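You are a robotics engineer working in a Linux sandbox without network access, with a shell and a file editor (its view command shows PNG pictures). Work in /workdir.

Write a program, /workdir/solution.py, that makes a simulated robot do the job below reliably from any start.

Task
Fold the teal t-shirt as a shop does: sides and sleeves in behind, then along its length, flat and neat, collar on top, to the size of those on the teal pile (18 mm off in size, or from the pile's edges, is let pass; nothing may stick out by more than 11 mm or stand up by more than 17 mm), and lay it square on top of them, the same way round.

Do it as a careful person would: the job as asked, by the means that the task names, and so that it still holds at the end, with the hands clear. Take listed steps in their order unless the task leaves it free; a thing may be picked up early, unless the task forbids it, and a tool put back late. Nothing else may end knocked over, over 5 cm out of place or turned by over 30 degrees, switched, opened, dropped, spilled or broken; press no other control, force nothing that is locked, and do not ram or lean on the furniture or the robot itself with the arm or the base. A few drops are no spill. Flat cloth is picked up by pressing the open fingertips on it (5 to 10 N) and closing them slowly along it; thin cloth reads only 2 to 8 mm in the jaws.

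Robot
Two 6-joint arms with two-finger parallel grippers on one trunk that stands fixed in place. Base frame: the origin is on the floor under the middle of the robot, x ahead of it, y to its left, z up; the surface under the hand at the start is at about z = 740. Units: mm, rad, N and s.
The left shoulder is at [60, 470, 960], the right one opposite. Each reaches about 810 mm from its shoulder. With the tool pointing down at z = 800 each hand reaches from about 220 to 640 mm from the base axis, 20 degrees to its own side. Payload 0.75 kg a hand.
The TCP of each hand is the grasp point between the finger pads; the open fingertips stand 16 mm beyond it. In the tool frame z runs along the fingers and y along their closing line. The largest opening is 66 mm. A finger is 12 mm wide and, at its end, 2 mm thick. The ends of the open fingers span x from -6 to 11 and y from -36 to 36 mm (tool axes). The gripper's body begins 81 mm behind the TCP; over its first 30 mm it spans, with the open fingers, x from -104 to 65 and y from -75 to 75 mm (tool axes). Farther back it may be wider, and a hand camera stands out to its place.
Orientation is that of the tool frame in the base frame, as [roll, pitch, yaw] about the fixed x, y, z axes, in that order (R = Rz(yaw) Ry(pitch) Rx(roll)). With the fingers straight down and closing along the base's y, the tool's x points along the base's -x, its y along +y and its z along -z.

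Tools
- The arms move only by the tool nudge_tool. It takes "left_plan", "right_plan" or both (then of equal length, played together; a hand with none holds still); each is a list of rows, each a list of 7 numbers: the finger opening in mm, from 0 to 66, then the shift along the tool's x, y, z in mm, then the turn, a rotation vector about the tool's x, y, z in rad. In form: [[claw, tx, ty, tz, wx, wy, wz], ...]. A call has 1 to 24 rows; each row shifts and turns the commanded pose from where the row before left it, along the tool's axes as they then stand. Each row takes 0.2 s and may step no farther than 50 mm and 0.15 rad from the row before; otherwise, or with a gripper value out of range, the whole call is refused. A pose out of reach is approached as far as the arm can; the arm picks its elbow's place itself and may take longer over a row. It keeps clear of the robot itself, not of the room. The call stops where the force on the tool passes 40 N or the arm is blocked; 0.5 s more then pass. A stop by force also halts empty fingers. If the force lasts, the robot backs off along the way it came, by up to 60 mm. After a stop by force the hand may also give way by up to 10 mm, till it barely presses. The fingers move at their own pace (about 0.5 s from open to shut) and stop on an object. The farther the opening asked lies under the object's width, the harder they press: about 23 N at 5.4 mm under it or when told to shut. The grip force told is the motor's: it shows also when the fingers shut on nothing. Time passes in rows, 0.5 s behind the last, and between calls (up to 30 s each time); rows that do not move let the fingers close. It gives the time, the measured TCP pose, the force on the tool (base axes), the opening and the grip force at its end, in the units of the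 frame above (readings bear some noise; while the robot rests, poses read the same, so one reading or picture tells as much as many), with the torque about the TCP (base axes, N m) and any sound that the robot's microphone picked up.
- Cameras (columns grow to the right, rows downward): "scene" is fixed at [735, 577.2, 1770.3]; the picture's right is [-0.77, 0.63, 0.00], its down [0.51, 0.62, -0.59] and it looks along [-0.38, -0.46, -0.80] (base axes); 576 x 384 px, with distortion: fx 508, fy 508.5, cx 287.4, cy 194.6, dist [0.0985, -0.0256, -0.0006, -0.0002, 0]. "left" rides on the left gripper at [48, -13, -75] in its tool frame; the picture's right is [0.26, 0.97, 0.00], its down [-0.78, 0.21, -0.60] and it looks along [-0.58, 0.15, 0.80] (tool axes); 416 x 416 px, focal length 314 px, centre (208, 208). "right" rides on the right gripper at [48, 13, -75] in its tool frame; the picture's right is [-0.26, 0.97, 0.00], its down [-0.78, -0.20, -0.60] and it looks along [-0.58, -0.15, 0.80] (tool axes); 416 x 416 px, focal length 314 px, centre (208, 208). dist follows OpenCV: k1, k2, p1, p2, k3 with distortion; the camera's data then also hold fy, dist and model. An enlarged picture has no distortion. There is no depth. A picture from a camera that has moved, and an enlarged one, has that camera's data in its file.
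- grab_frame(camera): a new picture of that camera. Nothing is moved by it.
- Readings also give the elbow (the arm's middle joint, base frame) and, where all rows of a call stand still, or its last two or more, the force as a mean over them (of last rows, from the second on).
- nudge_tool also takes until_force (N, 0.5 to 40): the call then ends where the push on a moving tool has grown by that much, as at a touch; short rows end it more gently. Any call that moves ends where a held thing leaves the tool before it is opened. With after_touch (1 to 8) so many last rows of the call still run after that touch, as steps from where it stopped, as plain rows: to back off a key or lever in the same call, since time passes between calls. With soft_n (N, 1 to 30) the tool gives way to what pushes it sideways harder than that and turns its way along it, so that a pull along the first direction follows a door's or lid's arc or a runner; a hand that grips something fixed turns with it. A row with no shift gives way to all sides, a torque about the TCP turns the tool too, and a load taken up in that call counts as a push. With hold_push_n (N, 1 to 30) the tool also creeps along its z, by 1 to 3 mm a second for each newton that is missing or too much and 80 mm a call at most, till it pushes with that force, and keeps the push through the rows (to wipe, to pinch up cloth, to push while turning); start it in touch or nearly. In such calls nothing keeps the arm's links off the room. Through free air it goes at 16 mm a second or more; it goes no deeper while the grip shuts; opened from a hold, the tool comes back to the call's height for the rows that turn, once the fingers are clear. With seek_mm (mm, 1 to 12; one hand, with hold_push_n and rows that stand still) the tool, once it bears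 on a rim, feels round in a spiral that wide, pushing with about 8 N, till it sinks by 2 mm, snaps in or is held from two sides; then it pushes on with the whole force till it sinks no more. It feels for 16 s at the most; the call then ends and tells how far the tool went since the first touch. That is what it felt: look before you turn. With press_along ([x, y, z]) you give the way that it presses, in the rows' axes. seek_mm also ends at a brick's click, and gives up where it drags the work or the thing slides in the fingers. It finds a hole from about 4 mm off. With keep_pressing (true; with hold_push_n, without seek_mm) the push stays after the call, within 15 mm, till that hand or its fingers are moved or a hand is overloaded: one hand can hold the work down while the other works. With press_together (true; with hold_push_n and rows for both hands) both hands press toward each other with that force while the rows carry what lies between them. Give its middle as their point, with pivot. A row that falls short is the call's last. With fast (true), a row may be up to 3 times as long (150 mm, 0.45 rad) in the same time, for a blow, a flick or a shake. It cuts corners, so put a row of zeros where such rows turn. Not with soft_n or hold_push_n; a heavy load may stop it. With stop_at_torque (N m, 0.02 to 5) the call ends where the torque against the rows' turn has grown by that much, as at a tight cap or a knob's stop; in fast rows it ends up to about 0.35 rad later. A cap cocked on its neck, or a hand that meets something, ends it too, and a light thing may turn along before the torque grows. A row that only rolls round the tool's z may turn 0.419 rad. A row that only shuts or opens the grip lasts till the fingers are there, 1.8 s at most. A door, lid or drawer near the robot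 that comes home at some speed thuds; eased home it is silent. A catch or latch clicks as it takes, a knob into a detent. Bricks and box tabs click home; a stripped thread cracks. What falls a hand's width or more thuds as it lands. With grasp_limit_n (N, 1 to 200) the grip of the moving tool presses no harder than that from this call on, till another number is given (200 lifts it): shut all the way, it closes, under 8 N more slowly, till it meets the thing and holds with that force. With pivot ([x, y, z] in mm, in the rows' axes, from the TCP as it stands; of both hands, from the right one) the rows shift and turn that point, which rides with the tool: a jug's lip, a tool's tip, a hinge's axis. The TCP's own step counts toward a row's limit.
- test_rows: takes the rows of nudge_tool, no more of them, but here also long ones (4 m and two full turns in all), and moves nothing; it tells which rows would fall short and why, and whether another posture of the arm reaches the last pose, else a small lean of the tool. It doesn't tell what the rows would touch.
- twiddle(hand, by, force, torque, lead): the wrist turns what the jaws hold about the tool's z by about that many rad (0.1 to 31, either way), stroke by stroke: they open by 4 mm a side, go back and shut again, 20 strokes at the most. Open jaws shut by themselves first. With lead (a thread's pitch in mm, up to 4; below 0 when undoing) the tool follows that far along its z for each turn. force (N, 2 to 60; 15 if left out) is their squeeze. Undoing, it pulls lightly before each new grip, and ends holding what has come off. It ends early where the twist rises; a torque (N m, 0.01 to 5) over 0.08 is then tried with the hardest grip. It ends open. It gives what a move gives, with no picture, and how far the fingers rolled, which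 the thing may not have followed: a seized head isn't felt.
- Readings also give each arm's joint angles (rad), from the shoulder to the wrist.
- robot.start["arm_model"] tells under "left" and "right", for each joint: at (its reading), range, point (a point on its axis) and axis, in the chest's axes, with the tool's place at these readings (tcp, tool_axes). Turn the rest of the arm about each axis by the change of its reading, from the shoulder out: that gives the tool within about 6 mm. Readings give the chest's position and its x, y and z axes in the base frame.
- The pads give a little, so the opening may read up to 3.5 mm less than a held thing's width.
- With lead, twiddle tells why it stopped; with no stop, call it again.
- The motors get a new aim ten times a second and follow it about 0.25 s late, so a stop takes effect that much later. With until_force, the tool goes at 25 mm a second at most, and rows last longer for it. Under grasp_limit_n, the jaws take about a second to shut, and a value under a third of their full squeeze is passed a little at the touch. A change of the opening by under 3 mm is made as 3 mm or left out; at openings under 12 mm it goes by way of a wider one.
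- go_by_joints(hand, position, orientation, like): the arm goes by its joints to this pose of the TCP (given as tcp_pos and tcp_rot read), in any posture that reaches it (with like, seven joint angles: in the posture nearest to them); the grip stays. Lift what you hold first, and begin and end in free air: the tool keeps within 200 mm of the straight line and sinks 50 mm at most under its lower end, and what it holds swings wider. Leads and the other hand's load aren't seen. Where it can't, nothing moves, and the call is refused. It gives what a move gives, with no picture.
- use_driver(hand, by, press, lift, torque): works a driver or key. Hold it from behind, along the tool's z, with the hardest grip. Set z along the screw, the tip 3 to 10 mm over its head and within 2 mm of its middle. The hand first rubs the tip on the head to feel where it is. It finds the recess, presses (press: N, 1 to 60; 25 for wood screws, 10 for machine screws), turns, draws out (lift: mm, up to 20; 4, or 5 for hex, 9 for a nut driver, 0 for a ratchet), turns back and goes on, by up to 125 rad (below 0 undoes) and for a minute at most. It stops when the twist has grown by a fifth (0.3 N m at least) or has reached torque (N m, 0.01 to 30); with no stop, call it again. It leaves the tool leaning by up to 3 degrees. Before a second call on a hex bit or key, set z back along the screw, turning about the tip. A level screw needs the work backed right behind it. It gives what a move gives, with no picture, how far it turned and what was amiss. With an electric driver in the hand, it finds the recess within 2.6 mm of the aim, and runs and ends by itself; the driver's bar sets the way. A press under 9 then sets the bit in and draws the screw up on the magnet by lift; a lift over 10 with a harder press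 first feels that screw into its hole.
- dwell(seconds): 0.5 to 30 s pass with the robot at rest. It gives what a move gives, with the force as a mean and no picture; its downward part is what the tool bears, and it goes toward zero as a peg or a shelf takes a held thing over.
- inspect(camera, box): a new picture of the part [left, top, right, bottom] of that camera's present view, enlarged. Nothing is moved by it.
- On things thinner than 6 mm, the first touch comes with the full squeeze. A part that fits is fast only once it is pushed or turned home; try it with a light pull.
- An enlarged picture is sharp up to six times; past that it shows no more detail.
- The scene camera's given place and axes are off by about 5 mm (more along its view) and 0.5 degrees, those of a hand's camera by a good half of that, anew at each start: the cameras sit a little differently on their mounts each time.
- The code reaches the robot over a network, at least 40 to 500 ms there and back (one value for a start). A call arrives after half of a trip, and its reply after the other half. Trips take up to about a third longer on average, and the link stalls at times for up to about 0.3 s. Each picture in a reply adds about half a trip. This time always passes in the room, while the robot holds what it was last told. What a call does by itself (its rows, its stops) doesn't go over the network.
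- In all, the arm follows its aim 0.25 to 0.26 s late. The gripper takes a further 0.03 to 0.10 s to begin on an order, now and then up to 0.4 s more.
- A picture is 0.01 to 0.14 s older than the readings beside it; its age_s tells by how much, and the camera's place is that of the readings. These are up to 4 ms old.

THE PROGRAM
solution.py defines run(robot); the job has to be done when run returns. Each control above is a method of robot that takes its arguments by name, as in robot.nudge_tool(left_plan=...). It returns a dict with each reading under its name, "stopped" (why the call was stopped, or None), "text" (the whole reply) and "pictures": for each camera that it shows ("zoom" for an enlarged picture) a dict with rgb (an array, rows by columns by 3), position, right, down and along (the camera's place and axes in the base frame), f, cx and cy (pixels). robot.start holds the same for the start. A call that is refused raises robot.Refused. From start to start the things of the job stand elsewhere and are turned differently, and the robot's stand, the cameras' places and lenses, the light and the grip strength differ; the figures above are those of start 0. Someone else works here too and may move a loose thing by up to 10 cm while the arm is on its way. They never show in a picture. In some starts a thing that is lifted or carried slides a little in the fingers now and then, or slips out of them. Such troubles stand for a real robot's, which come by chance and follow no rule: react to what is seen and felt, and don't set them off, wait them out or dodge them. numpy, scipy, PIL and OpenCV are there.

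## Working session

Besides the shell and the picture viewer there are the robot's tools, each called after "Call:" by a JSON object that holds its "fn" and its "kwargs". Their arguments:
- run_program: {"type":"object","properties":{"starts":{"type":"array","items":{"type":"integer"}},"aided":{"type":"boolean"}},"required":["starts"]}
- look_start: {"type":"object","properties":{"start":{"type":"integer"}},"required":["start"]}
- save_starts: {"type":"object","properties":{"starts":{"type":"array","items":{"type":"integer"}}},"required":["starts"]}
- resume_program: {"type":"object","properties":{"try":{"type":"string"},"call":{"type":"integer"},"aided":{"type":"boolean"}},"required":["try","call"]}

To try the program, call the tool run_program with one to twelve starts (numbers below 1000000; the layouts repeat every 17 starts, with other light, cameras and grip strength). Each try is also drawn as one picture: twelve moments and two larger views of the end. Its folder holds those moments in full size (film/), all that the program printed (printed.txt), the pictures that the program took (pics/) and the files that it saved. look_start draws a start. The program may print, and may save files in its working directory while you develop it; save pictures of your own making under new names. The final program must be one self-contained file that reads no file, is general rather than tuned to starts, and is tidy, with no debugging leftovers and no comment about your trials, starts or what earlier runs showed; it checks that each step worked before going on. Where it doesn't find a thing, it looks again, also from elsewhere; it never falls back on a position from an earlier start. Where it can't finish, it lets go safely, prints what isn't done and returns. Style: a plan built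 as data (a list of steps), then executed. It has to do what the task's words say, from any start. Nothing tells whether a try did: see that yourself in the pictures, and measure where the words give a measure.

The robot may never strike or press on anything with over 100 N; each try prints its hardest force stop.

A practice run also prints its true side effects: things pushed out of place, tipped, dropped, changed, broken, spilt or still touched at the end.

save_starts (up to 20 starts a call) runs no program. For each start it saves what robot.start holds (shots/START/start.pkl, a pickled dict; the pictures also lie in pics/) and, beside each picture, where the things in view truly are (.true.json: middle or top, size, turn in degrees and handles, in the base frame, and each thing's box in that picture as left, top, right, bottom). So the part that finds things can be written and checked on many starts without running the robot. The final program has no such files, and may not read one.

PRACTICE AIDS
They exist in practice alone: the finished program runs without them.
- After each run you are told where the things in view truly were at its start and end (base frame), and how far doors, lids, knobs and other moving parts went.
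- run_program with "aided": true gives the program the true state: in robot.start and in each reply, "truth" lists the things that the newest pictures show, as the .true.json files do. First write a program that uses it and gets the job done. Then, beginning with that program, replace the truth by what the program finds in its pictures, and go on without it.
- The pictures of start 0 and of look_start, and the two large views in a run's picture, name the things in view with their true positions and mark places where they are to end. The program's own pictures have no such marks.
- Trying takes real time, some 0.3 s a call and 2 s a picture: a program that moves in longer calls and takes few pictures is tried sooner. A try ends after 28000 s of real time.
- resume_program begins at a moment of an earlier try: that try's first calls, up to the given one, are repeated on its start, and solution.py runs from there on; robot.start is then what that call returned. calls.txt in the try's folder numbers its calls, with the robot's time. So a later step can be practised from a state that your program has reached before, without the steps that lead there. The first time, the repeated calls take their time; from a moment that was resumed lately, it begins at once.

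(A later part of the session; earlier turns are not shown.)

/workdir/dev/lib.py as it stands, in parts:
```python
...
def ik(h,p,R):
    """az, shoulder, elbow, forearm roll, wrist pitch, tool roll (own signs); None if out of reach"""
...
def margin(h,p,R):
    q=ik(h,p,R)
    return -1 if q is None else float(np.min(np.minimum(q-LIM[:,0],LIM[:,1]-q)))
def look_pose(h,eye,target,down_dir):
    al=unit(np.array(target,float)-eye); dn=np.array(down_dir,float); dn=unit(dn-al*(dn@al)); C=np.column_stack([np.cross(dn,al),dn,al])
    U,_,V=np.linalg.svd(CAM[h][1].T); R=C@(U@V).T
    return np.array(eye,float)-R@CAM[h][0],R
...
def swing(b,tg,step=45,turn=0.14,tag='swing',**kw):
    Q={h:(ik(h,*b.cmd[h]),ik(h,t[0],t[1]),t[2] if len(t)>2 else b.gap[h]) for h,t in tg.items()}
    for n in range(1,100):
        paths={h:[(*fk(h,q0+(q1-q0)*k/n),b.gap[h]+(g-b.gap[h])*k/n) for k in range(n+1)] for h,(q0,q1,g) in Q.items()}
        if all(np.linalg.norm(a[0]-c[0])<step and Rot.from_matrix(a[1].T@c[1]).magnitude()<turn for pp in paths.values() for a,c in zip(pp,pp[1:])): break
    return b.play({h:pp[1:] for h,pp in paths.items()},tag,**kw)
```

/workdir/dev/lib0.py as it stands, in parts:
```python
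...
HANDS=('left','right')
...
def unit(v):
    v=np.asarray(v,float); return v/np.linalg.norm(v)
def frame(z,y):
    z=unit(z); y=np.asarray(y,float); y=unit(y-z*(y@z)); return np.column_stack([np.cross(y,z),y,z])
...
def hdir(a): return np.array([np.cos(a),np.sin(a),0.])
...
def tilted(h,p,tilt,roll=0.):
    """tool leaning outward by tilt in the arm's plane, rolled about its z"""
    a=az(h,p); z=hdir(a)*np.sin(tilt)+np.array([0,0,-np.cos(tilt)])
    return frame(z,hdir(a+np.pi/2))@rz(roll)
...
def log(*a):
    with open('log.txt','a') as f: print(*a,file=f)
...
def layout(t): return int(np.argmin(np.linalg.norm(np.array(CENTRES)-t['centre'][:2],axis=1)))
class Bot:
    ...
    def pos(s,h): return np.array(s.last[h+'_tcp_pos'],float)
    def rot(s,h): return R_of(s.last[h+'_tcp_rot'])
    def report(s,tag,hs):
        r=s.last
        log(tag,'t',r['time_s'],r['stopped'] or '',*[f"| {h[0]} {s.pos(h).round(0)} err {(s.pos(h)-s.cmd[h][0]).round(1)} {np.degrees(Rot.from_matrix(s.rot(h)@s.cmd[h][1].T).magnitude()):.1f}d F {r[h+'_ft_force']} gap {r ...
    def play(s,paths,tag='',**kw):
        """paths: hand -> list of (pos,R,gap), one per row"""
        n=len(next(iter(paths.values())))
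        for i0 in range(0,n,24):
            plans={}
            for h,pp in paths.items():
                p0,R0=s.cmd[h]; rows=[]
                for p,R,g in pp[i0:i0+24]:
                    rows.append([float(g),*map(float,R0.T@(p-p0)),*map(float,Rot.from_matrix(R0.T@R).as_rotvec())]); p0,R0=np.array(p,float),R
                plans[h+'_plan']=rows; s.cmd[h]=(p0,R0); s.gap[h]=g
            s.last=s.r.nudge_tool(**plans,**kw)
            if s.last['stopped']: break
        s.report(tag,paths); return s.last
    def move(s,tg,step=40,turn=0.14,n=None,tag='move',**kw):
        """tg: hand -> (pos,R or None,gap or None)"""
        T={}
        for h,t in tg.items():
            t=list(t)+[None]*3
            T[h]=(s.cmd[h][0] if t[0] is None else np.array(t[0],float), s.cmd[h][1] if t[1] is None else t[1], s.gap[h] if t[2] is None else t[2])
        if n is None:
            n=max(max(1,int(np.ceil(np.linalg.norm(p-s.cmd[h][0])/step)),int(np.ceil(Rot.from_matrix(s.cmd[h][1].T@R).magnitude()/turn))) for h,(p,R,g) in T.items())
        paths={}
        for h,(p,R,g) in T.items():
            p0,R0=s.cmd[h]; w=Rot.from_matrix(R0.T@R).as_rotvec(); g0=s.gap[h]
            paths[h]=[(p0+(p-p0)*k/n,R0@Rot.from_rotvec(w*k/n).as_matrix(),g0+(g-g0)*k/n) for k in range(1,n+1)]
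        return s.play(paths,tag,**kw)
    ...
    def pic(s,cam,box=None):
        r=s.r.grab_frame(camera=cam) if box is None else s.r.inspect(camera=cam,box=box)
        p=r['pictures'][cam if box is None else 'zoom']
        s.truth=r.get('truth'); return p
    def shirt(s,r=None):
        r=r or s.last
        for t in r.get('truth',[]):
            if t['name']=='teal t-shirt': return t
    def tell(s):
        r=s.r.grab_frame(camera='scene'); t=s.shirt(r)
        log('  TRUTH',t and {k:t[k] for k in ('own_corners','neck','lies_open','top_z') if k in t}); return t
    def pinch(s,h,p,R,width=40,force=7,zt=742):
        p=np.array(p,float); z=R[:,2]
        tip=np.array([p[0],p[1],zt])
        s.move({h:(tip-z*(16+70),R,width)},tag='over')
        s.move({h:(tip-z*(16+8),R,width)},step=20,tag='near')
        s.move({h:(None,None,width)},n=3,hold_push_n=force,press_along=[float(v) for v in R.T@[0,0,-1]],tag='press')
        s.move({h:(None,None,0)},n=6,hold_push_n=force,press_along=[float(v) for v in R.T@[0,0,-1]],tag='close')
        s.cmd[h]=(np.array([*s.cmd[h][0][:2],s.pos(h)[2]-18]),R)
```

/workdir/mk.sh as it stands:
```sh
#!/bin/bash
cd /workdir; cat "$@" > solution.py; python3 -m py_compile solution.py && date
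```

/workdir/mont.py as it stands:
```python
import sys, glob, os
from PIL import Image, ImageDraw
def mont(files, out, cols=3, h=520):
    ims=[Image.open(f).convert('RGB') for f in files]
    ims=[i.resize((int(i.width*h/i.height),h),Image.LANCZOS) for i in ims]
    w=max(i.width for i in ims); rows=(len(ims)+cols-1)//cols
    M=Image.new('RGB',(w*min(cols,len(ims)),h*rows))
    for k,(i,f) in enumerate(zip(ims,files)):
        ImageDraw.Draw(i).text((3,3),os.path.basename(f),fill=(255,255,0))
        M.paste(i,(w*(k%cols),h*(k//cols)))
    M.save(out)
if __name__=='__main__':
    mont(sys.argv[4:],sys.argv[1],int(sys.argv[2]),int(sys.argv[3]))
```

```bash
cd /workdir; cat runs/006_start0/log.txt; grep -h TRUTH runs/006_start{9,8,2,11,13}/log.txt;  python3 mont.py pics/v.png 4 400 $(for s in 0 9 8 2 11 13; do ls runs/006_start$s/pics/*.png | tail -n 2; done)
```

```text
layout 0
swing t 3.4  | r [ 388. -288. 1119.] err [ 1.3 -2.7 -3.1] 0.6d F [2.5, -0.1, 0.4] gap 66.0 gf 0.1 | l [525. 256. 900.] err [-0.9  3.5  0.4] 1.0d F [-4.0, 2.3, -0.6] gap 50.2 gf 0.1
over t 4.4  | l [531. 252. 835.] err [ 5.3 -0.6  7.4] 0.8d F [0.3, -0.4, 2.1] gap 50.2 gf 0.0
near t 5.8  | l [531. 251. 772.] err [ 5.2 -1.4  6.4] 0.6d F [0.4, -0.4, 0.7] gap 50.2 gf 0.0
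press t 7.0  | l [530. 251. 762.] err [ 4.  -1.4 -3.5] 0.5d F [0.3, -0.9, 0.4] gap 50.2 gf 0.1
close t 9.7  | l [532. 250. 758.] err [ 6.3 -2.6 -7.7] 1.1d F [-2.3, 1.2, 9.7] gap 3.1 gf 15.6
move t 11.2  | l [511. 189. 903.] err [-1.  -0.5 -5.5] 1.9d F [0.0, -0.1, -1.7] gap 2.9 gf 15.6
swing t 14.8  | l [ 401.  -74. 1346.] err [  1.  -14.3 -23.6] 3.3d F [0.9, -0.6, -1.3] gap 2.9 gf 15.3
move t 16.2  | l [ 399.  -71. 1357.] err [ -0.8 -10.6 -13.1] 1.9d F [0.8, -0.9, -1.7] gap 2.9 gf 15.1
  TRUTH {'own_corners': [[394.0, -142.0, 974.0], [376.0, -57.0, 813.0], [450.0, -122.0, 871.0], [407.0, -81.0, 1322.0]], 'neck': [436.0, -28.0, 1130.0], 'lies_open': 0.12, 'top_z': 1361.0}
move t 17.4  | l [ 400.  -71. 1320.] err [ -0.4 -10.9  -9.6] 1.8d F [3.1, -5.3, 2.4] gap 2.9 gf 15.1
move t 21.2  | l [ 402.  380. 1009.] err [1.7 0.3 9.4] 0.8d F [0.7, 0.1, 1.4] gap 2.9 gf 15.8
  TRUTH {'own_corners': [[417.0, 127.0, 752.0], [400.0, -10.0, 742.0], [457.0, 31.0, 741.0], [394.0, 374.0, 974.0]], 'neck': [425.0, 287.0, 763.0], 'lies_open': 0.3, 'top_z': 1005.0}
swing t 23.0  | r [ 376. -101. 1064.] err [-7.5 -4.8  1.1] 0.8d F [-1.9, -1.8, -0.4] gap 66.0 gf 0.1
swing t 24.6  | r [389. -72. 925.] err [ 2.9 -0.3  9.8] 0.8d F [0.7, 0.8, 1.4] gap 66.0 gf 0.1
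  TRUTH {'own_corners': [[464.0, -99.0, 899.0], [406.0, -52.0, 742.0], [467.0, -64.0, 803.0], [470.0, -44.0, 1285.0]], 'neck': [509.0, -41.0, 1056.0], 'lies_open': 0.12, 'top_z': 1291.0}
  TRUTH {'own_corners': [[435.0, 196.0, 747.0], [353.0, 94.0, 741.0], [422.0, 115.0, 741.0], [369.0, 453.0, 1009.0]], 'neck': [377.0, 371.0, 774.0], 'lies_open': 0.27, 'top_z': 1015.0}
  TRUTH {'own_corners': [[485.0, -89.0, 926.0], [433.0, -113.0, 764.0], [449.0, -7.0, 816.0], [409.0, -83.0, 1283.0]], 'neck': [468.0, -75.0, 1063.0], 'lies_open': 0.11, 'top_z': 1301.0}
  TRUTH {'own_corners': [[523.0, 336.0, 756.0], [472.0, 131.0, 743.0], [453.0, 264.0, 741.0], [446.0, 451.0, 1080.0]], 'neck': [481.0, 427.0, 857.0], 'lies_open': 0.27, 'top_z': 1092.0}
  TRUTH {'own_corners': [[408.0, -32.0, 900.0], [413.0, -31.0, 742.0], [442.0, -158.0, 795.0], [426.0, -73.0, 1290.0]], 'neck': [492.0, -55.0, 1047.0], 'lies_open': 0.11, 'top_z': 1304.0}
  TRUTH {'own_corners': [[398.0, 201.0, 741.0], [406.0, 42.0, 742.0], [380.0, 9.0, 758.0], [345.0, 406.0, 993.0]], 'neck': [430.0, 277.0, 780.0], 'lies_open': 0.3, 'top_z': 1000.0}
  TRUTH {'own_corners': [[409.0, -44.0, 899.0], [513.0, -94.0, 742.0], [393.0, -110.0, 782.0], [442.0, -78.0, 1301.0]], 'neck': [484.0, -137.0, 1032.0], 'lies_open': 0.12, 'top_z': 1302.0}
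  TRUTH {'own_corners': [[337.0, 84.0, 747.0], [508.0, -39.0, 744.0], [395.0, -32.0, 746.0], [341.0, 376.0, 969.0]], 'neck': [447.0, 223.0, 774.0], 'lies_open': 0.36, 'top_z': 974.0}
  TRUTH {'own_corners': [[384.0, -110.0, 1081.0], [391.0, -64.0, 983.0], [454.0, -136.0, 907.0], [345.0, -50.0, 1032.0]], 'neck': [467.0, -59.0, 970.0], 'lies_open': 0.13, 'top_z': 1282.0}
  TRUTH {'own_corners': [[333.0, 427.0, 814.0], [356.0, 360.0, 748.0], [410.0, 221.0, 750.0], [327.0, 509.0, 763.0]], 'neck': [423.0, 338.0, 745.0], 'lies_open': 0.21, 'top_z': 1021.0}
```

View /workdir/pics/v.png

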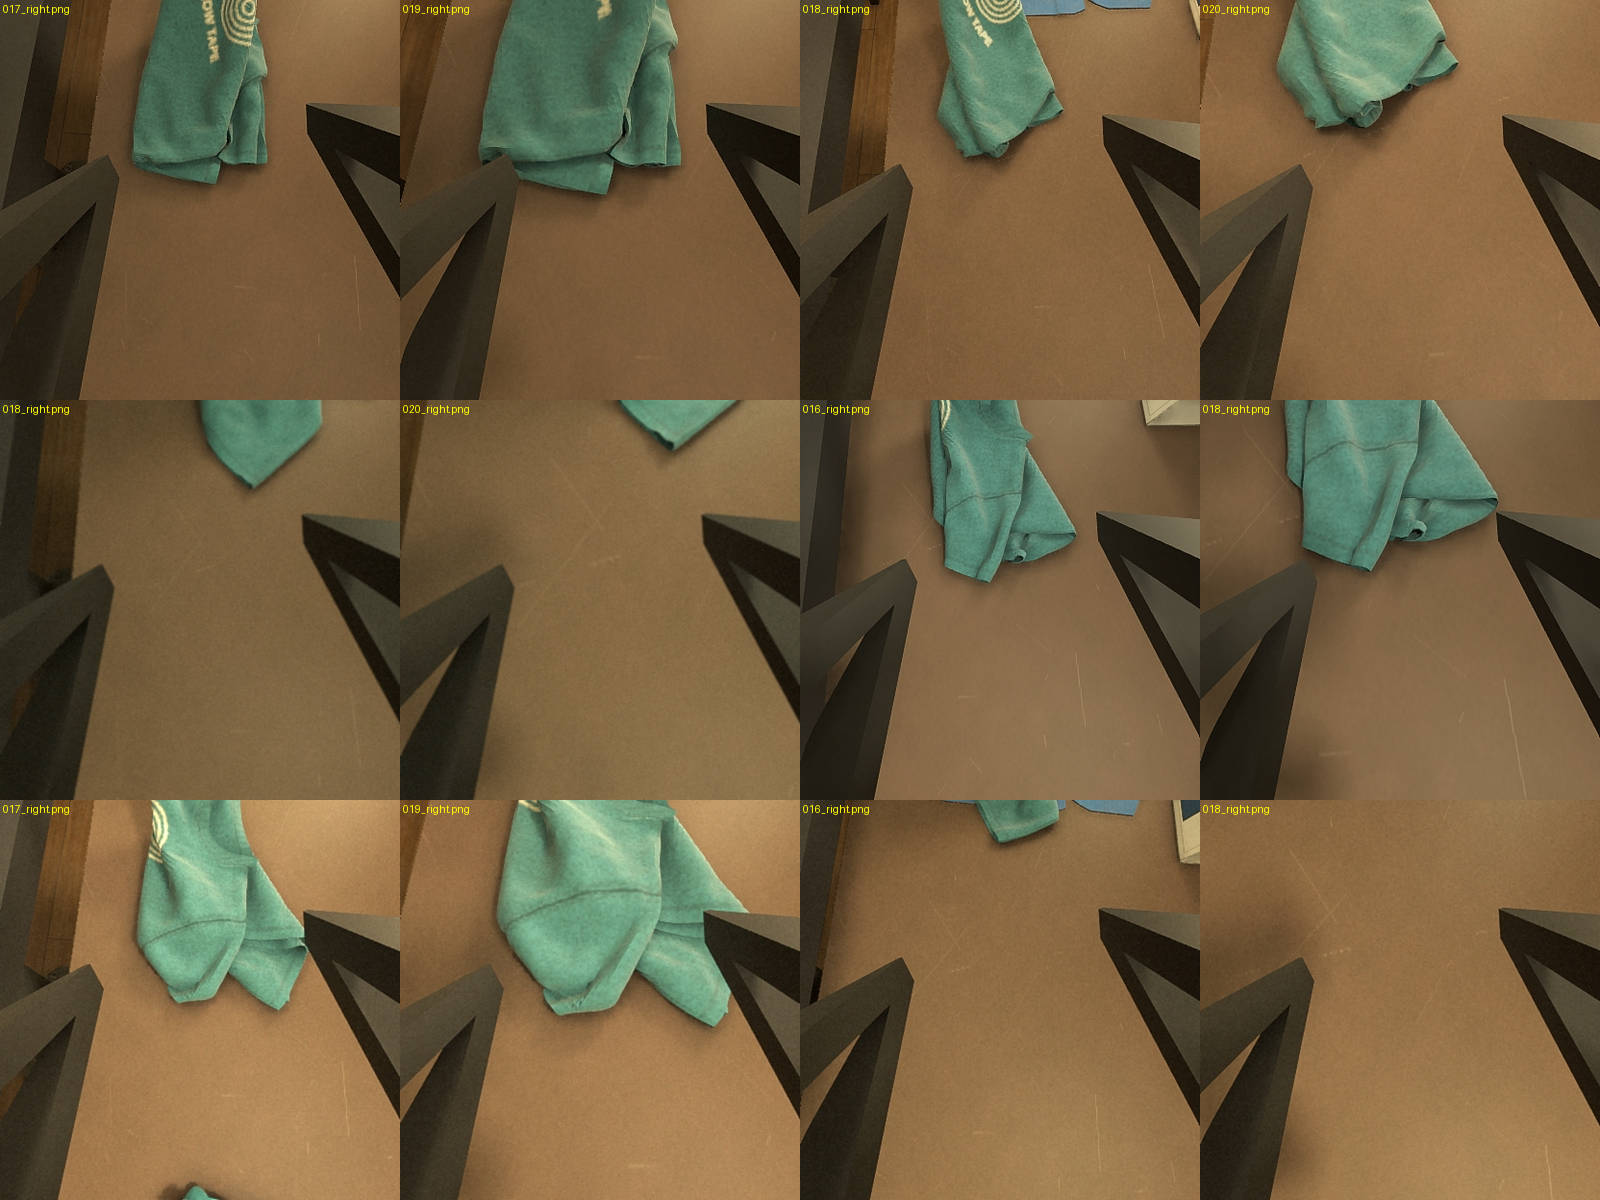

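```bash
cd /workdir; for s in 9 13; do grep -v TRUTH runs/006_start$s/log.txt | head -11| cut -c1-170; done;  python3 mont.py pics/v.png 4 300 runs/006_start0/film/{03,05,06,07,08,09}*.png runs/006_start13/film/{03,04,05,06,07,09}*.png
```

```text
layout 9
swing t 4.0  | r [ 386. -287. 1121.] err [ 0.1 -1.3 -1.1] 0.8d F [2.7, 0.1, 1.2] gap 66.0 gf 0.0 | l [442. 238. 903.] err [-0.1 -2.1  3.2] 0.3d F [-1.0, -0.2, 0.6] gap 49
over t 5.3  | l [445. 236. 835.] err [ 2.6 -3.8  6.9] 0.6d F [-0.3, -0.9, 0.4] gap 49.9 gf 0.0
near t 6.9  | l [445. 236. 773.] err [ 2.8 -3.8  6.8] 0.7d F [0.6, -0.7, 1.7] gap 49.9 gf 0.0
press t 8.4  | l [445. 237. 763.] err [ 2.6 -3.6 -3. ] 0.7d F [0.8, -0.4, 0.7] gap 49.9 gf 0.1
close t 11.6  | l [446. 236. 757.] err [ 3.9 -3.8 -8.9] 1.1d F [-0.8, 0.2, 7.1] gap 2.9 gf 33.1
move t 13.5  | l [425. 179. 906.] err [-1.4  2.3 -0.6] 1.4d F [0.0, 0.6, -2.5] gap 2.9 gf 32.4
swing t 16.6  | l [ 443.  -53. 1286.] err [ 43.    7.4 -83.6] 16.5d F [-2.2, 1.1, -1.7] gap 2.6 gf 33.3
move t 18.3  | l [ 443.  -53. 1286.] err [ 42.6   6.9 -83.6] 16.4d F [-0.9, -0.1, 0.2] gap 2.6 gf 32.8
move t 20.1  | l [ 439.  -49. 1237.] err [ 38.9  11.3 -93. ] 17.3d F [3.2, -4.2, 2.2] gap 2.6 gf 33.2
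move t 24.4  | l [ 343.  442. 1014.] err [-57.   61.8  14.5] 14.7d F [0.1, -0.6, 0.8] gap 2.6 gf 32.9
layout 13
swing t 3.2  | r [ 387. -287. 1120.] err [ 1.  -1.4 -2.5] 0.6d F [3.3, -0.1, 0.3] gap 66.0 gf 0.1 | l [423. 150. 906.] err [-0.  -3.8  5.6] 0.9d F [0.7, 0.4, 0.5] gap 51.
over t 4.2  | l [424. 150. 835.] err [ 0.9 -4.   7.2] 0.9d F [0.5, 0.2, 1.5] gap 51.0 gf 0.1
near t 5.5  | l [425. 150. 773.] err [ 2.  -4.5  7. ] 1.0d F [0.5, -1.3, 1.1] gap 51.0 gf 0.0
press t 7.2  | l [426. 149. 765.] err [ 2.5 -4.6 -0.9] 1.2d F [-0.9, 0.1, 6.1] gap 49.0 gf 0.1
close t 10.2  | l [427. 147. 764.] err [ 4.1 -7.1 -2.2] 1.5d F [-0.1, 0.4, 9.0] gap 1.2 gf 30.8
move t 11.7  | l [407.  89. 910.] err [-0.2  2.3 -3.9] 1.4d F [0.8, 0.5, -2.3] gap 1.1 gf 31.1
swing t 14.5  | l [ 428.  -67. 1282.] err [ 28.   -6.9 -88.3] 16.1d F [-0.3, 1.6, -1.8] gap 1.1 gf 30.7
move t 15.9  | l [ 428.  -67. 1282.] err [ 28.   -7.  -87.9] 16.0d F [-0.2, 1.6, -1.4] gap 1.1 gf 31.0
move t 16.9  | l [ 424.  -62. 1234.] err [ 24.5  -1.8 -96.1] 16.6d F [4.0, -4.4, 1.3] gap 1.1 gf 30.9
move t 20.7  | l [ 375.  444. 1030.] err [-24.6  63.7  29.8] 13.9d F [0.6, -0.5, 0.4] gap 1.1 gf 31.0
```

View /workdir/pics/v.png

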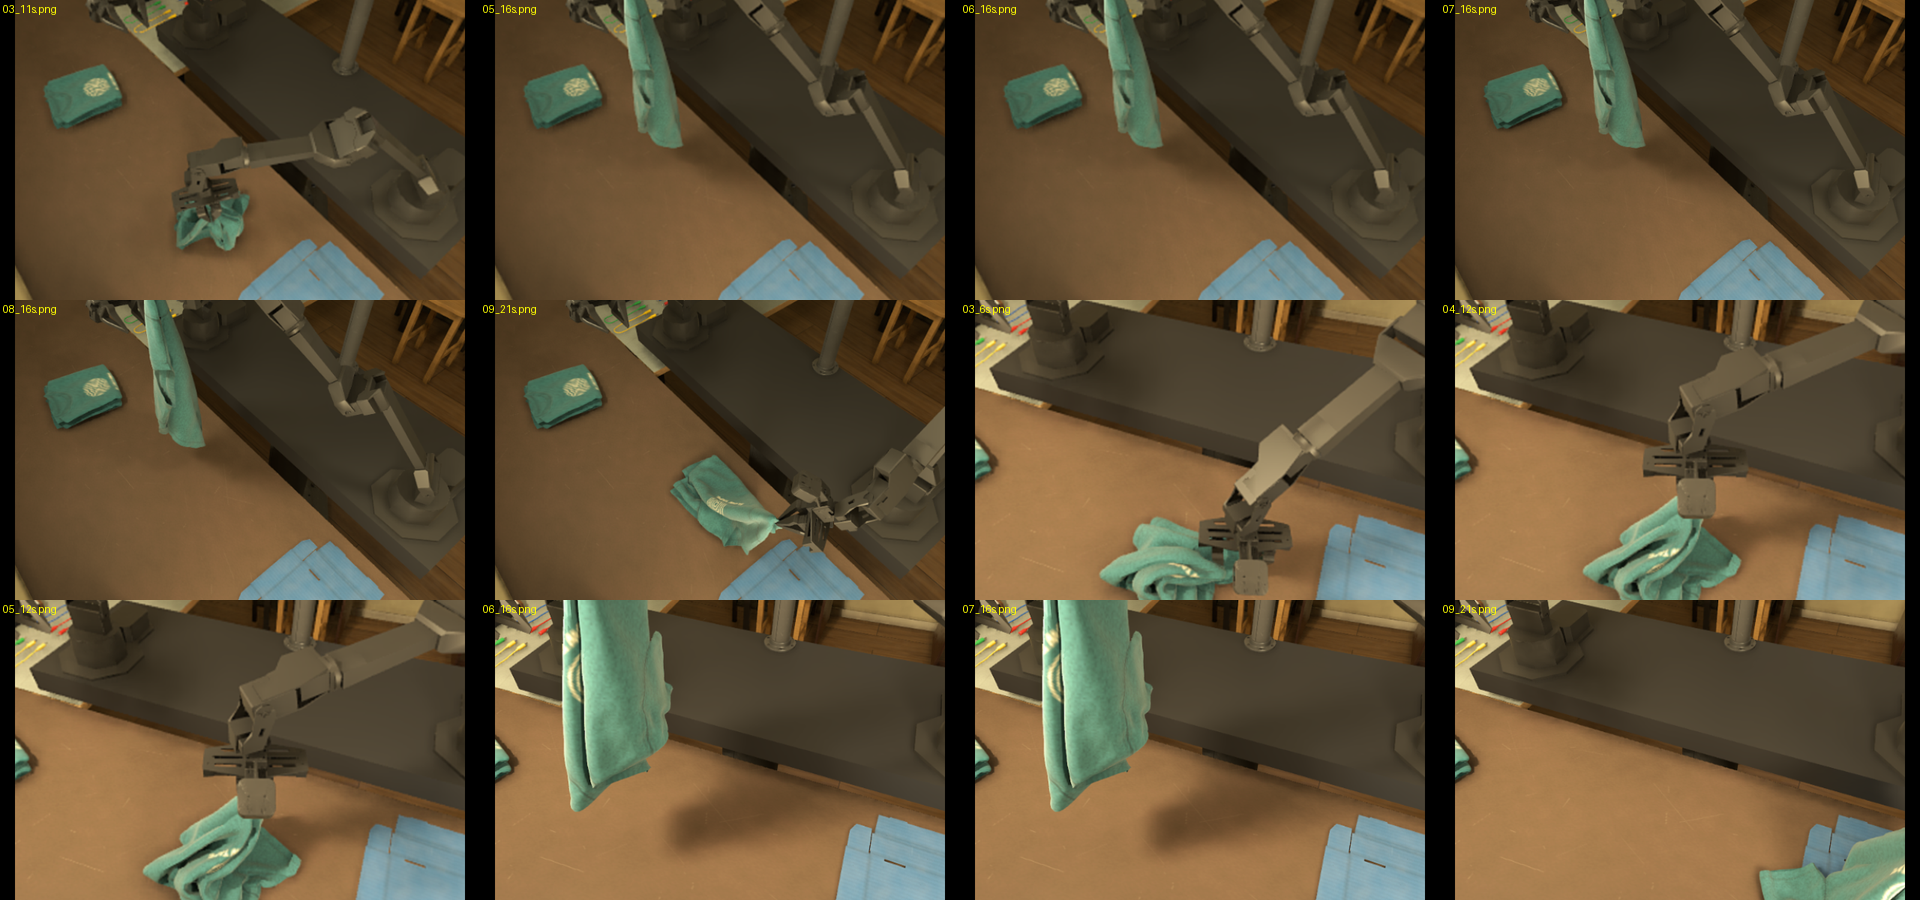

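```bash
cd /workdir; python3 - <<'EOF'
s=open('dev/lib0.py').read()
a=s.index("    def play("); b=s.index("    def move(")
s=s[:a]+'''    def play(s,paths,tag='',**kw):
        """paths: hand -> list of (pos,R,gap), one per row"""
        n=len(next(iter(paths.values()))); i0=0; tries=0
        while i0<n:
            plans={}; m=min(24,n-i0)
            for h,pp in paths.items():
                p0,R0=s.cmd[h]; rows=[]
                for p,R,g in pp[i0:i0+m]:
                    rows.append([float(g),*map(float,R0.T@(p-p0)),*map(float,Rot.from_matrix(R0.T@R).as_rotvec())]); p0,R0=np.array(p,float),R
                plans[h+'_plan']=rows
            s.last=s.r.nudge_tool(**plans,**kw)
            extra={k:v for k,v in s.last.items() if v and not k.startswith(('left_','right_','chest','left joints','right joints','time_s','text','truth','pictures'))}
            if extra: log('  EXTRA',extra)
            k=m-1
            dev=lambda j:max(np.linalg.norm(s.pos(h)-pp[i0+j][0])+200*Rot.from_matrix(s.rot(h)@pp[i0+j][1].T).magnitude() for h,pp in paths.items())
            if dev(k)>55 and m>1:
                k=int(np.argmin([dev(j) for j in range(m)])); log('  SHORT',k,m,round(dev(k)),round(dev(m-1)),s.last['text'].split('chest pos')[0].split('right_elbow')[-1])
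                tries+=1
            for h,pp in paths.items(): s.cmd[h]=(np.array(pp[i0+k][0],float),pp[i0+k][1]); s.gap[h]=pp[i0+k][2]
            i0+=k+1
            if s.last['stopped'] or tries>3: break
        s.report(tag,paths); return s.last
'''+s[b:]
a=s.index("    def pinch(")
s=s[:a]+'''    def pinch(s,tg,width=40,depth=16,nclose=5):
        """tg: hand -> (xy,R)"""
        tcp={h:np.array([p[0],p[1],741.])-R[:,2]*16 for h,(p,R) in tg.items()}
        swing(s,{h:(tcp[h]+[0,0,60],R,width) for h,(p,R) in tg.items()},tag='over')
        s.move({h:(tcp[h]+[0,0,8],) for h in tg},step=30,tag='near')
        fix={h:np.append((tcp[h]-s.pos(h))[:2],0) for h in tg}
        s.play({h:[(tcp[h]+fix[h]+[0,0,-depth*min(1,(k+1)/2)],R,width*min(1,1-(k-2)/nclose)) for k in range(3+nclose)]+[(tcp[h]+fix[h]+[0,0,-depth],R,0)] for h,(p,R) in tg.items()},tag='pinch')
        for h in tg: log('   miss',h,(s.pos(h)-tcp[h]).round(1))
'''
s=s.replace("""F {r[h+'_ft_force']} gap {r[h+'_finger_gap']} gf {r[h+'_gripper_force']}""","""Fz {r[h+'_ft_force'][2]} gap {r[h+'_finger_gap']}""")
open('dev/lib0.py','w').write(s)
EOF
cat >> dev/kin.py <<'EOF'
def best_frame(h,p,y,tilts=(0,0.2,0.35,0.5,0.65,0.8),lean=None):
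    """closing direction y (horizontal), leaning as little as reach allows"""
    best=None
    for tilt in tilts:
        for sy in (1,-1):
            for sl in (1,-1):
                yy=unit(y)*sy; z=np.cross(yy,[0,0,1.])*sl*np.sin(tilt)+np.array([0,0,-np.cos(tilt)]); R=frame(z,yy)
                if tilt>0.55 and R[2,0]>0: continue
                if lean is not None and z@lean<0: continue
                t=np.array([p[0],p[1],742])-z*16
                q=ik(h,t,R); q2=ik(h,t+[0,0,100],R)
                if q is None or q2 is None or q[2]<0.35 or margin(h,t,R)<0.1: continue
                if best is None or abs(q[5])<best[0]: best=(abs(q[5]),R)
        if best: return best[1]
    log('NO FRAME',h,p,y)
def hold_frame(h,p,tilt0=0.5,roll=0.):
    for tilt in np.arange(tilt0,2.1,0.05):
        R=tilted(h,p,tilt,roll); q=ik(h,p,R)
        if q is not None and q[2]>0.35 and margin(h,p,R)>0.12: return R
    log('NO HOLD',h,p); return R
def line(b,tg,step=40,turn=0.13,tag='line',roll=None,tilt0=0.5):
    """tg: hand -> list of way points; frames chosen for reach"""
    paths={h:[] for h in tg}; cur={h:b.cmd[h] for h in tg}
    for i in range(len(next(iter(tg.values())))):
        nxt={h:(np.array(w[i],float),hold_frame(h,w[i],tilt0,(roll or {}).get(h,0.))) for h,w in tg.items()}
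        n=max(max(1,int(np.ceil(np.linalg.norm(nxt[h][0]-cur[h][0])/step)),int(np.ceil(Rot.from_matrix(cur[h][1].T@nxt[h][1]).magnitude()/turn))) for h in tg)
        for h in tg:
            w=Rot.from_matrix(cur[h][1].T@nxt[h][1]).as_rotvec()
            paths[h]+=[(cur[h][0]+(nxt[h][0]-cur[h][0])*k/n,cur[h][1]@Rot.from_rotvec(w*k/n).as_matrix(),b.gap[h]) for k in range(1,n+1)]
        cur=nxt
    return b.play(paths,tag)
EOF
cat dev/lib0.py dev/kin.py > dev/lib.py
cat > dev/e4.py <<'EOF'
Z=np.array([0,0,1.])
def run(robot):
    b=Bot(robot); t=b.shirt(); L=layout(t); log('layout',L)
    second={0:2,9:2,2:2,11:1,13:1,8:1}[L]
    c=np.array(t['own_corners'][3]); ctr=np.array(t['centre'])
    d=unit((c-ctr)*[1,1,0]); p=c-d*18
    R=best_frame('left',p,np.cross(Z,d))
    lk=look_pose('right',np.array([380,-330,1150.]),[420,-100,740],hdir(-1.57))
    swing(b,{'right':lk,'left':(np.array([p[0],p[1],880]),R,45)})
    b.pinch({'left':(p,R)},width=45)
    line(b,{'left':[b.pos('left')+[-20,-60,150],[390,-20,1200],[380,-70,1370]]},step=45)
    b.move({'left':(None,)},n=2)
    b.tell()
    line(b,{'left':[[380,30,1290],[380,200,1180],[380,380,1110]]},step=40)
    t=b.tell()
    swing(b,{'right':look_pose('right',np.array([380,-120,1050.]),[390,30,740],hdir(-1.57))})
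    b.pic('right')
    c=np.array(t['own_corners'][second]); d=unit((c-b.pos('left'))*[1,1,0]); p=c-d*18
    R=best_frame('right',p,np.cross(Z,d),tilts=(0.5,0.65,0.8),lean=-d)
    b.pinch({'right':(p,R)},width=45)
    b.pic('right')
    w=250 if second==2 else 275; H=1250 if second==2 else 1180
    line(b,{'left':[[380,330,1150],[330,w,H],[230,w,H]],'right':[b.pos('right')+[0,-30,150],[330,-w,H],[230,-w,H]]})
    b.move({'left':(None,)},n=2); b.tell()
    line(b,{'left':[[330,w,H-120],[520,w,H-290],[640,w,830],[660,w,790]],'right':[[330,-w,H-120],[520,-w,H-290],[640,-w,830],[660,-w,790]]})
    b.tell()
    b.move({'left':(None,None,66),'right':(None,None,66)},n=2)
    b.move({h:(b.cmd[h][0]+[-20,0,120],) for h in HANDS})
    swing(b,{'left':look_pose('left',np.array([400,200,1280.]),[450,80,740],hdir(1.57)),'right':look_pose('right',np.array([400,-200,1280.]),[450,-80,740],hdir(-1.57))})
    b.pic('left'); b.pic('right'); b.tell()
EOF
./mk.sh dev/lib.py dev/e4.py
```

```text
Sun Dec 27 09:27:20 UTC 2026
```

Call:
{"fn": "run_program", "kwargs": {"starts": [0,9,11,13], "aided": true}}

```text
start 0: the program crashed; ended at 27 s after 12 calls; force stops 0; side effects: merch tee is still touched; picture: runs/007_start0/film.png
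truly, at the start (base frame, mm): teal t-shirt middle [481.0, 137.0, 766.0], its own corners (two of the hem, then the upper outer ends) [[422.0, 136.0, 746.0], [464.0, 170.0, 742.0], [478.0, 102.0, 741.0], [534.0, 273.0, 747.0]], the middle of its top edge [533.0, 158.0, 742.0], 20% lying open; blue card box right side middle [433.0, 361.0, 741.0], turned to 0.0 degrees (shut 90.0, open 0.0); blue card box right front ear middle [331.0, 361.0, 741.0], turned to -0.0 degrees (shut 90.0, open 0.0); blue card box right back ear middle [532.0, 361.0, 741.0], turned to 0.0 degrees (shut 90.0, open 0.0); blue card box middle [433.0, 480.0, 741.0], turned -90.0 degrees; blue card box front wall middle [334.0, 480.0, 741.0], turned to -0.0 degrees (shut 90.0, open 0.0); blue card box wall top middle [308.0, 480.0, 741.0], turned to -0.0 degrees (shut 90.0, open 0.0); blue card box inner wall middle [283.0, 480.0, 741.0], turned to 0.0 degrees (shut 90.0, open 0.0); blue card box back wall middle [532.0, 480.0, 741.0], turned to -0.0 degrees (shut 90.0, open 0.0); blue card box right lid wing middle [629.0, 371.0, 741.0], turned to 0.0 degrees (shut 90.0, open 0.0); blue card box left side middle [433.0, 599.0, 741.0], turned to 0.0 degrees (shut 90.0, open 0.0); blue card box lid middle [626.0, 480.0, 741.0], turned to 0.0 degrees (shut 90.0, open 0.0); blue card box left front ear middle [331.0, 599.0, 741.0], turned to -0.0 degrees (shut 90.0, open 0.0); blue card box left back ear middle [532.0, 599.0, 741.0], turned to 0.0 degrees (shut 90.0, open 0.0)
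truly, at the end (base frame, mm): teal t-shirt middle [404.0, 285.0, 845.0], its own corners (two of the hem, then the upper outer ends) [[337.0, 348.0, 745.0], [365.0, 140.0, 742.0], [457.0, 178.0, 741.0], [373.0, 390.0, 1091.0]], the middle of its top edge [376.0, 395.0, 853.0], 24% lying open; blue card box right side middle [433.0, 361.0, 741.0], turned to -0.0 degrees (shut 90.0, open 0.0); blue card box right front ear middle [331.0, 361.0, 741.0], turned to -0.0 degrees (shut 90.0, open 0.0); blue card box middle [433.0, 480.0, 741.0], turned -90.0 degrees; blue card box front wall middle [334.0, 480.0, 741.0], turned to -0.0 degrees (shut 90.0, open 0.0); blue card box wall top middle [308.0, 480.0, 741.0], turned to 0.0 degrees (shut 90.0, open 0.0); blue card box inner wall middle [283.0, 480.0, 741.0], turned to 0.0 degrees (shut 90.0, open 0.0); blue card box right back ear middle [532.0, 361.0, 741.0], turned to 0.0 degrees (shut 90.0, open 0.0); blue card box back wall middle [532.0, 480.0, 741.0], turned to -0.0 degrees (shut 90.0, open 0.0); blue card box left side middle [433.0, 599.0, 741.0], turned to 0.0 degrees (shut 90.0, open 0.0); blue card box left front ear middle [331.0, 599.0, 741.0], turned to -0.0 degrees (shut 90.0, open 0.0); blue card box right lid wing middle [629.0, 371.0, 741.0], turned to 0.0 degrees (shut 90.0, open 0.0); blue card box lid middle [626.0, 480.0, 741.0], turned to 0.0 degrees (shut 90.0, open 0.0)
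truly, parts that move: blue card box right side turns from 90 (shut) to 0 (open) degrees: 0 at the start, 0 to 0 on the way, -0 at the end; blue card box right front ear turns from 90 (shut) to 0 (open) degrees: -0 at the start, -0 to -0 on the way, -0 at the end; blue card box right back ear turns from 90 (shut) to 0 (open) degrees: 0 at the start, 0 to 0 on the way, 0 at the end; blue card box front wall turns from 90 (shut) to 0 (open) degrees: -0 at the start, -0 to -0 on the way, -0 at the end; blue card box wall top turns from 90 (shut) to 0 (open) degrees: -0 at the start, -0 to -0 on the way, 0 at the end; blue card box inner wall turns from 90 (shut) to 0 (open) degrees: 0 at the start, 0 to 0 on the way, 0 at the end; blue card box back wall turns from 90 (shut) to 0 (open) degrees: -0 at the start, -0 to -0 on the way, -0 at the end; blue card box right lid wing turns from 90 (shut) to 0 (open) degrees: 0 at the start, 0 to 0 on the way, 0 at the end
Traceback (most recent call last):
  File "solution.py", line 176, in run
    b.pinch({'right':(p,R)},width=45)
    ~~~~~~~^^^^^^^^^^^^^^^^^^^^^^^^^^
  File "solution.py", line 88, in pinch
    tcp={h:np.array([p[0],p[1],741.])-R[:,2]*16 for h,(p,R) in tg.items()}
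                                      ~^^^^^
TypeError: 'NoneType' object is not subscriptable

start 9: the program crashed; ended at 24 s after 11 calls; force stops 0; side effects: merch tee is still touched; picture: runs/007_start9/film.png
truly, at the start (base frame, mm): teal t-shirt middle [423.0, 118.0, 766.0], its own corners (two of the hem, then the upper outer ends) [[365.0, 104.0, 746.0], [399.0, 146.0, 742.0], [428.0, 83.0, 741.0], [446.0, 262.0, 747.0]], the middle of its top edge [469.0, 149.0, 742.0], 20% lying open; blue card box right front ear middle [331.0, 361.0, 741.0], turned to -0.0 degrees (shut 90.0, open 0.0); blue card box right side middle [433.0, 361.0, 741.0], turned to 0.0 degrees (shut 90.0, open 0.0); blue card box right back ear middle [532.0, 361.0, 741.0], turned to 0.0 degrees (shut 90.0, open 0.0); blue card box front wall middle [334.0, 480.0, 741.0], turned to -0.0 degrees (shut 90.0, open 0.0); blue card box wall top middle [308.0, 480.0, 741.0], turned to -0.0 degrees (shut 90.0, open 0.0); blue card box middle [433.0, 480.0, 741.0], turned -90.0 degrees; blue card box inner wall middle [283.0, 480.0, 741.0], turned to 0.0 degrees (shut 90.0, open 0.0); blue card box right lid wing middle [629.0, 371.0, 741.0], turned to 0.0 degrees (shut 90.0, open 0.0); blue card box back wall middle [532.0, 480.0, 741.0], turned to -0.0 degrees (shut 90.0, open 0.0)
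truly, at the end (base frame, mm): teal t-shirt middle [401.0, 283.0, 847.0], its own corners (two of the hem, then the upper outer ends) [[409.0, 276.0, 756.0], [354.0, 183.0, 742.0], [475.0, 164.0, 741.0], [366.0, 380.0, 1096.0]], the middle of its top edge [405.0, 351.0, 855.0], 22% lying open; blue card box right front ear middle [331.0, 361.0, 741.0], turned to -0.0 degrees (shut 90.0, open 0.0); blue card box right side middle [433.0, 361.0, 741.0], turned to 0.0 degrees (shut 90.0, open 0.0); blue card box front wall middle [334.0, 480.0, 741.0], turned to -0.0 degrees (shut 90.0, open 0.0); blue card box middle [433.0, 480.0, 741.0], turned -90.0 degrees; blue card box wall top middle [308.0, 480.0, 741.0], turned to -0.0 degrees (shut 90.0, open 0.0); blue card box inner wall middle [283.0, 480.0, 741.0], turned to 0.0 degrees (shut 90.0, open 0.0); blue card box right back ear middle [532.0, 361.0, 741.0], turned to 0.0 degrees (shut 90.0, open 0.0); blue card box back wall middle [532.0, 480.0, 741.0], turned to -0.0 degrees (shut 90.0, open 0.0); blue card box right lid wing middle [629.0, 371.0, 741.0], turned to 0.0 degrees (shut 90.0, open 0.0)
truly, parts that move: blue card box right front ear turns from 90 (shut) to 0 (open) degrees: -0 at the start, -0 to -0 on the way, -0 at the end; blue card box right side turns from 90 (shut) to 0 (open) degrees: 0 at the start, 0 to 0 on the way, 0 at the end; blue card box right back ear turns from 90 (shut) to 0 (open) degrees: 0 at the start, 0 to 0 on the way, 0 at the end; blue card box front wall turns from 90 (shut) to 0 (open) degrees: -0 at the start, -0 to -0 on the way, -0 at the end; blue card box wall top turns from 90 (shut) to 0 (open) degrees: -0 at the start, -0 to -0 on the way, -0 at the end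; blue card box inner wall turns from 90 (shut) to 0 (open) degrees: 0 at the start, 0 to 0 on the way, 0 at the end; blue card box right lid wing turns from 90 (shut) to 0 (open) degrees: 0 at the start, 0 to 0 on the way, 0 at the end; blue card box back wall turns from 90 (shut) to 0 (open) degrees: -0 at the start, -0 to -0 on the way, -0 at the end
Traceback (most recent call last):
  File "solution.py", line 176, in run
    b.pinch({'right':(p,R)},width=45)
    ~~~~~~~^^^^^^^^^^^^^^^^^^^^^^^^^^
  File "solution.py", line 88, in pinch
    tcp={h:np.array([p[0],p[1],741.])-R[:,2]*16 for h,(p,R) in tg.items()}
                                      ~^^^^^
TypeError: 'NoneType' object is not subscriptable

start 11: the program crashed; ended at 21 s after 11 calls; force stops 0; side effects: merch tee is still touched; picture: runs/007_start11/film.png
truly, at the start (base frame, mm): teal t-shirt middle [432.0, 64.0, 766.0], its own corners (two of the hem, then the upper outer ends) [[372.0, 61.0, 746.0], [413.0, 96.0, 742.0], [429.0, 29.0, 741.0], [481.0, 201.0, 747.0]], the middle of its top edge [482.0, 86.0, 742.0], 20% lying open; blue card box right front ear middle [332.0, 361.0, 741.0], turned to -0.0 degrees (shut 90.0, open 0.0); blue card box right side middle [433.0, 361.0, 741.0], turned to 0.0 degrees (shut 90.0, open 0.0); blue card box right back ear middle [532.0, 361.0, 741.0], turned to 0.0 degrees (shut 90.0, open 0.0)
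truly, at the end (base frame, mm): teal t-shirt middle [388.0, 280.0, 848.0], its own corners (two of the hem, then the upper outer ends) [[373.0, 245.0, 759.0], [374.0, 153.0, 742.0], [479.0, 152.0, 741.0], [364.0, 384.0, 1095.0]], the middle of its top edge [428.0, 384.0, 853.0], 25% lying open; blue card box right front ear middle [332.0, 361.0, 741.0], turned to -0.0 degrees (shut 90.0, open 0.0); blue card box right side middle [433.0, 361.0, 741.0], turned to 0.0 degrees (shut 90.0, open 0.0); blue card box front wall middle [334.0, 480.0, 741.0], turned to -0.0 degrees (shut 90.0, open 0.0); blue card box middle [433.0, 480.0, 741.0], turned -90.0 degrees; blue card box wall top middle [308.0, 480.0, 741.0], turned to -0.0 degrees (shut 90.0, open 0.0); blue card box inner wall middle [283.0, 480.0, 741.0], turned to 0.0 degrees (shut 90.0, open 0.0); blue card box right back ear middle [532.0, 361.0, 741.0], turned to 0.0 degrees (shut 90.0, open 0.0); blue card box back wall middle [533.0, 480.0, 741.0], turned to -0.0 degrees (shut 90.0, open 0.0); blue card box left front ear middle [332.0, 599.0, 741.0], turned to -0.0 degrees (shut 90.0, open 0.0); blue card box left side middle [433.0, 599.0, 741.0], turned to 0.0 degrees (shut 90.0, open 0.0); blue card box right lid wing middle [629.0, 371.0, 741.0], turned to 0.0 degrees (shut 90.0, open 0.0)
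truly, parts that move: blue card box right front ear turns from 90 (shut) to 0 (open) degrees: -0 at the start, -0 to -0 on the way, -0 at the end; blue card box right side turns from 90 (shut) to 0 (open) degrees: 0 at the start, 0 to 0 on the way, 0 at the end; blue card box right back ear turns from 90 (shut) to 0 (open) degrees: 0 at the start, 0 to 0 on the way, 0 at the end; blue card box right lid wing turns from 90 (shut) to 0 (open) degrees: 0 at the start, 0 to 0 on the way, 0 at the end; blue card box back wall turns from 90 (shut) to 0 (open) degrees: -0 at the start, -0 to -0 on the way, -0 at the end; blue card box front wall turns from 90 (shut) to 0 (open) degrees: -0 at the start, -0 to -0 on the way, -0 at the end; blue card box lid turns from 90 (shut) to 0 (open) degrees: 0 at the start, 0 to 0 on the way, 0 at the end; blue card box wall top turns from 90 (shut) to 0 (open) degrees: -0 at the start, -0 to -0 on the way, -0 at the end
Traceback (most recent call last):
  File "solution.py", line 176, in run
    b.pinch({'right':(p,R)},width=45)
    ~~~~~~~^^^^^^^^^^^^^^^^^^^^^^^^^^
  File "solution.py", line 88, in pinch
    tcp={h:np.array([p[0],p[1],741.])-R[:,2]*16 for h,(p,R) in tg.items()}
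                                      ~^^^^^
TypeError: 'NoneType' object is not subscriptable

start 13: the program ran to its end; ended at 43 s after 26 calls; force stops 1, the hardest at 40 N; side effects: none; picture: runs/007_start13/film.png
truly, at the start (base frame, mm): teal t-shirt middle [475.0, 42.0, 766.0], its own corners (two of the hem, then the upper outer ends) [[434.0, -2.0, 746.0], [439.0, 52.0, 742.0], [497.0, 15.0, 741.0], [414.0, 174.0, 747.0]], the middle of its top edge [495.0, 93.0, 742.0], 20% lying open; blue card box right front ear middle [282.0, 311.0, 741.0], turned to -0.0 degrees (shut 90.0, open 0.0); blue card box right side middle [383.0, 311.0, 741.0], turned to 0.0 degrees (shut 90.0, open 0.0); blue card box right back ear middle [482.0, 311.0, 741.0], turned to 0.0 degrees (shut 90.0, open 0.0); blue card box front wall middle [284.0, 430.0, 741.0], turned to -0.0 degrees (shut 90.0, open 0.0); blue card box middle [383.0, 430.0, 741.0], turned -90.0 degrees; blue card box wall top middle [258.0, 430.0, 741.0], turned to -0.0 degrees (shut 90.0, open 0.0); blue card box inner wall middle [233.0, 430.0, 741.0], turned to 0.0 degrees (shut 90.0, open 0.0); blue card box right lid wing middle [579.0, 321.0, 741.0], turned to 0.0 degrees (shut 90.0, open 0.0); blue card box back wall middle [483.0, 430.0, 741.0], turned to -0.0 degrees (shut 90.0, open 0.0)
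truly, at the end (base frame, mm): teal t-shirt middle [433.0, 243.0, 756.0], its own corners (two of the hem, then the upper outer ends) [[372.0, 253.0, 745.0], [401.0, 92.0, 749.0], [313.0, 254.0, 741.0], [651.0, 274.0, 773.0]], the middle of its top edge [463.0, 335.0, 745.0], 36% lying open
truly, parts that move: blue card box right front ear turns from 90 (shut) to 0 (open) degrees: -0 at the start, -0 to -0 on the way, 0 at the end; blue card box right side turns from 90 (shut) to 0 (open) degrees: 0 at the start, 0 to 0 on the way, -0 at the end; blue card box right back ear turns from 90 (shut) to 0 (open) degrees: 0 at the start, 0 to 0 on the way, 0 at the end; blue card box front wall turns from 90 (shut) to 0 (open) degrees: -0 at the start, -0 to -0 on the way, -0 at the end; blue card box wall top turns from 90 (shut) to 0 (open) degrees: -0 at the start, -0 to -0 on the way, 0 at the end; blue card box inner wall turns from 90 (shut) to 0 (open) degrees: 0 at the start, 0 to 0 on the way, 0 at the end; blue card box right lid wing turns from 90 (shut) to 0 (open) degrees: 0 at the start, 0 to 0 on the way, 0 at the end; blue card box back wall turns from 90 (shut) to 0 (open) degrees: -0 at the start, -0 to -0 on the way, -0 at the end
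```

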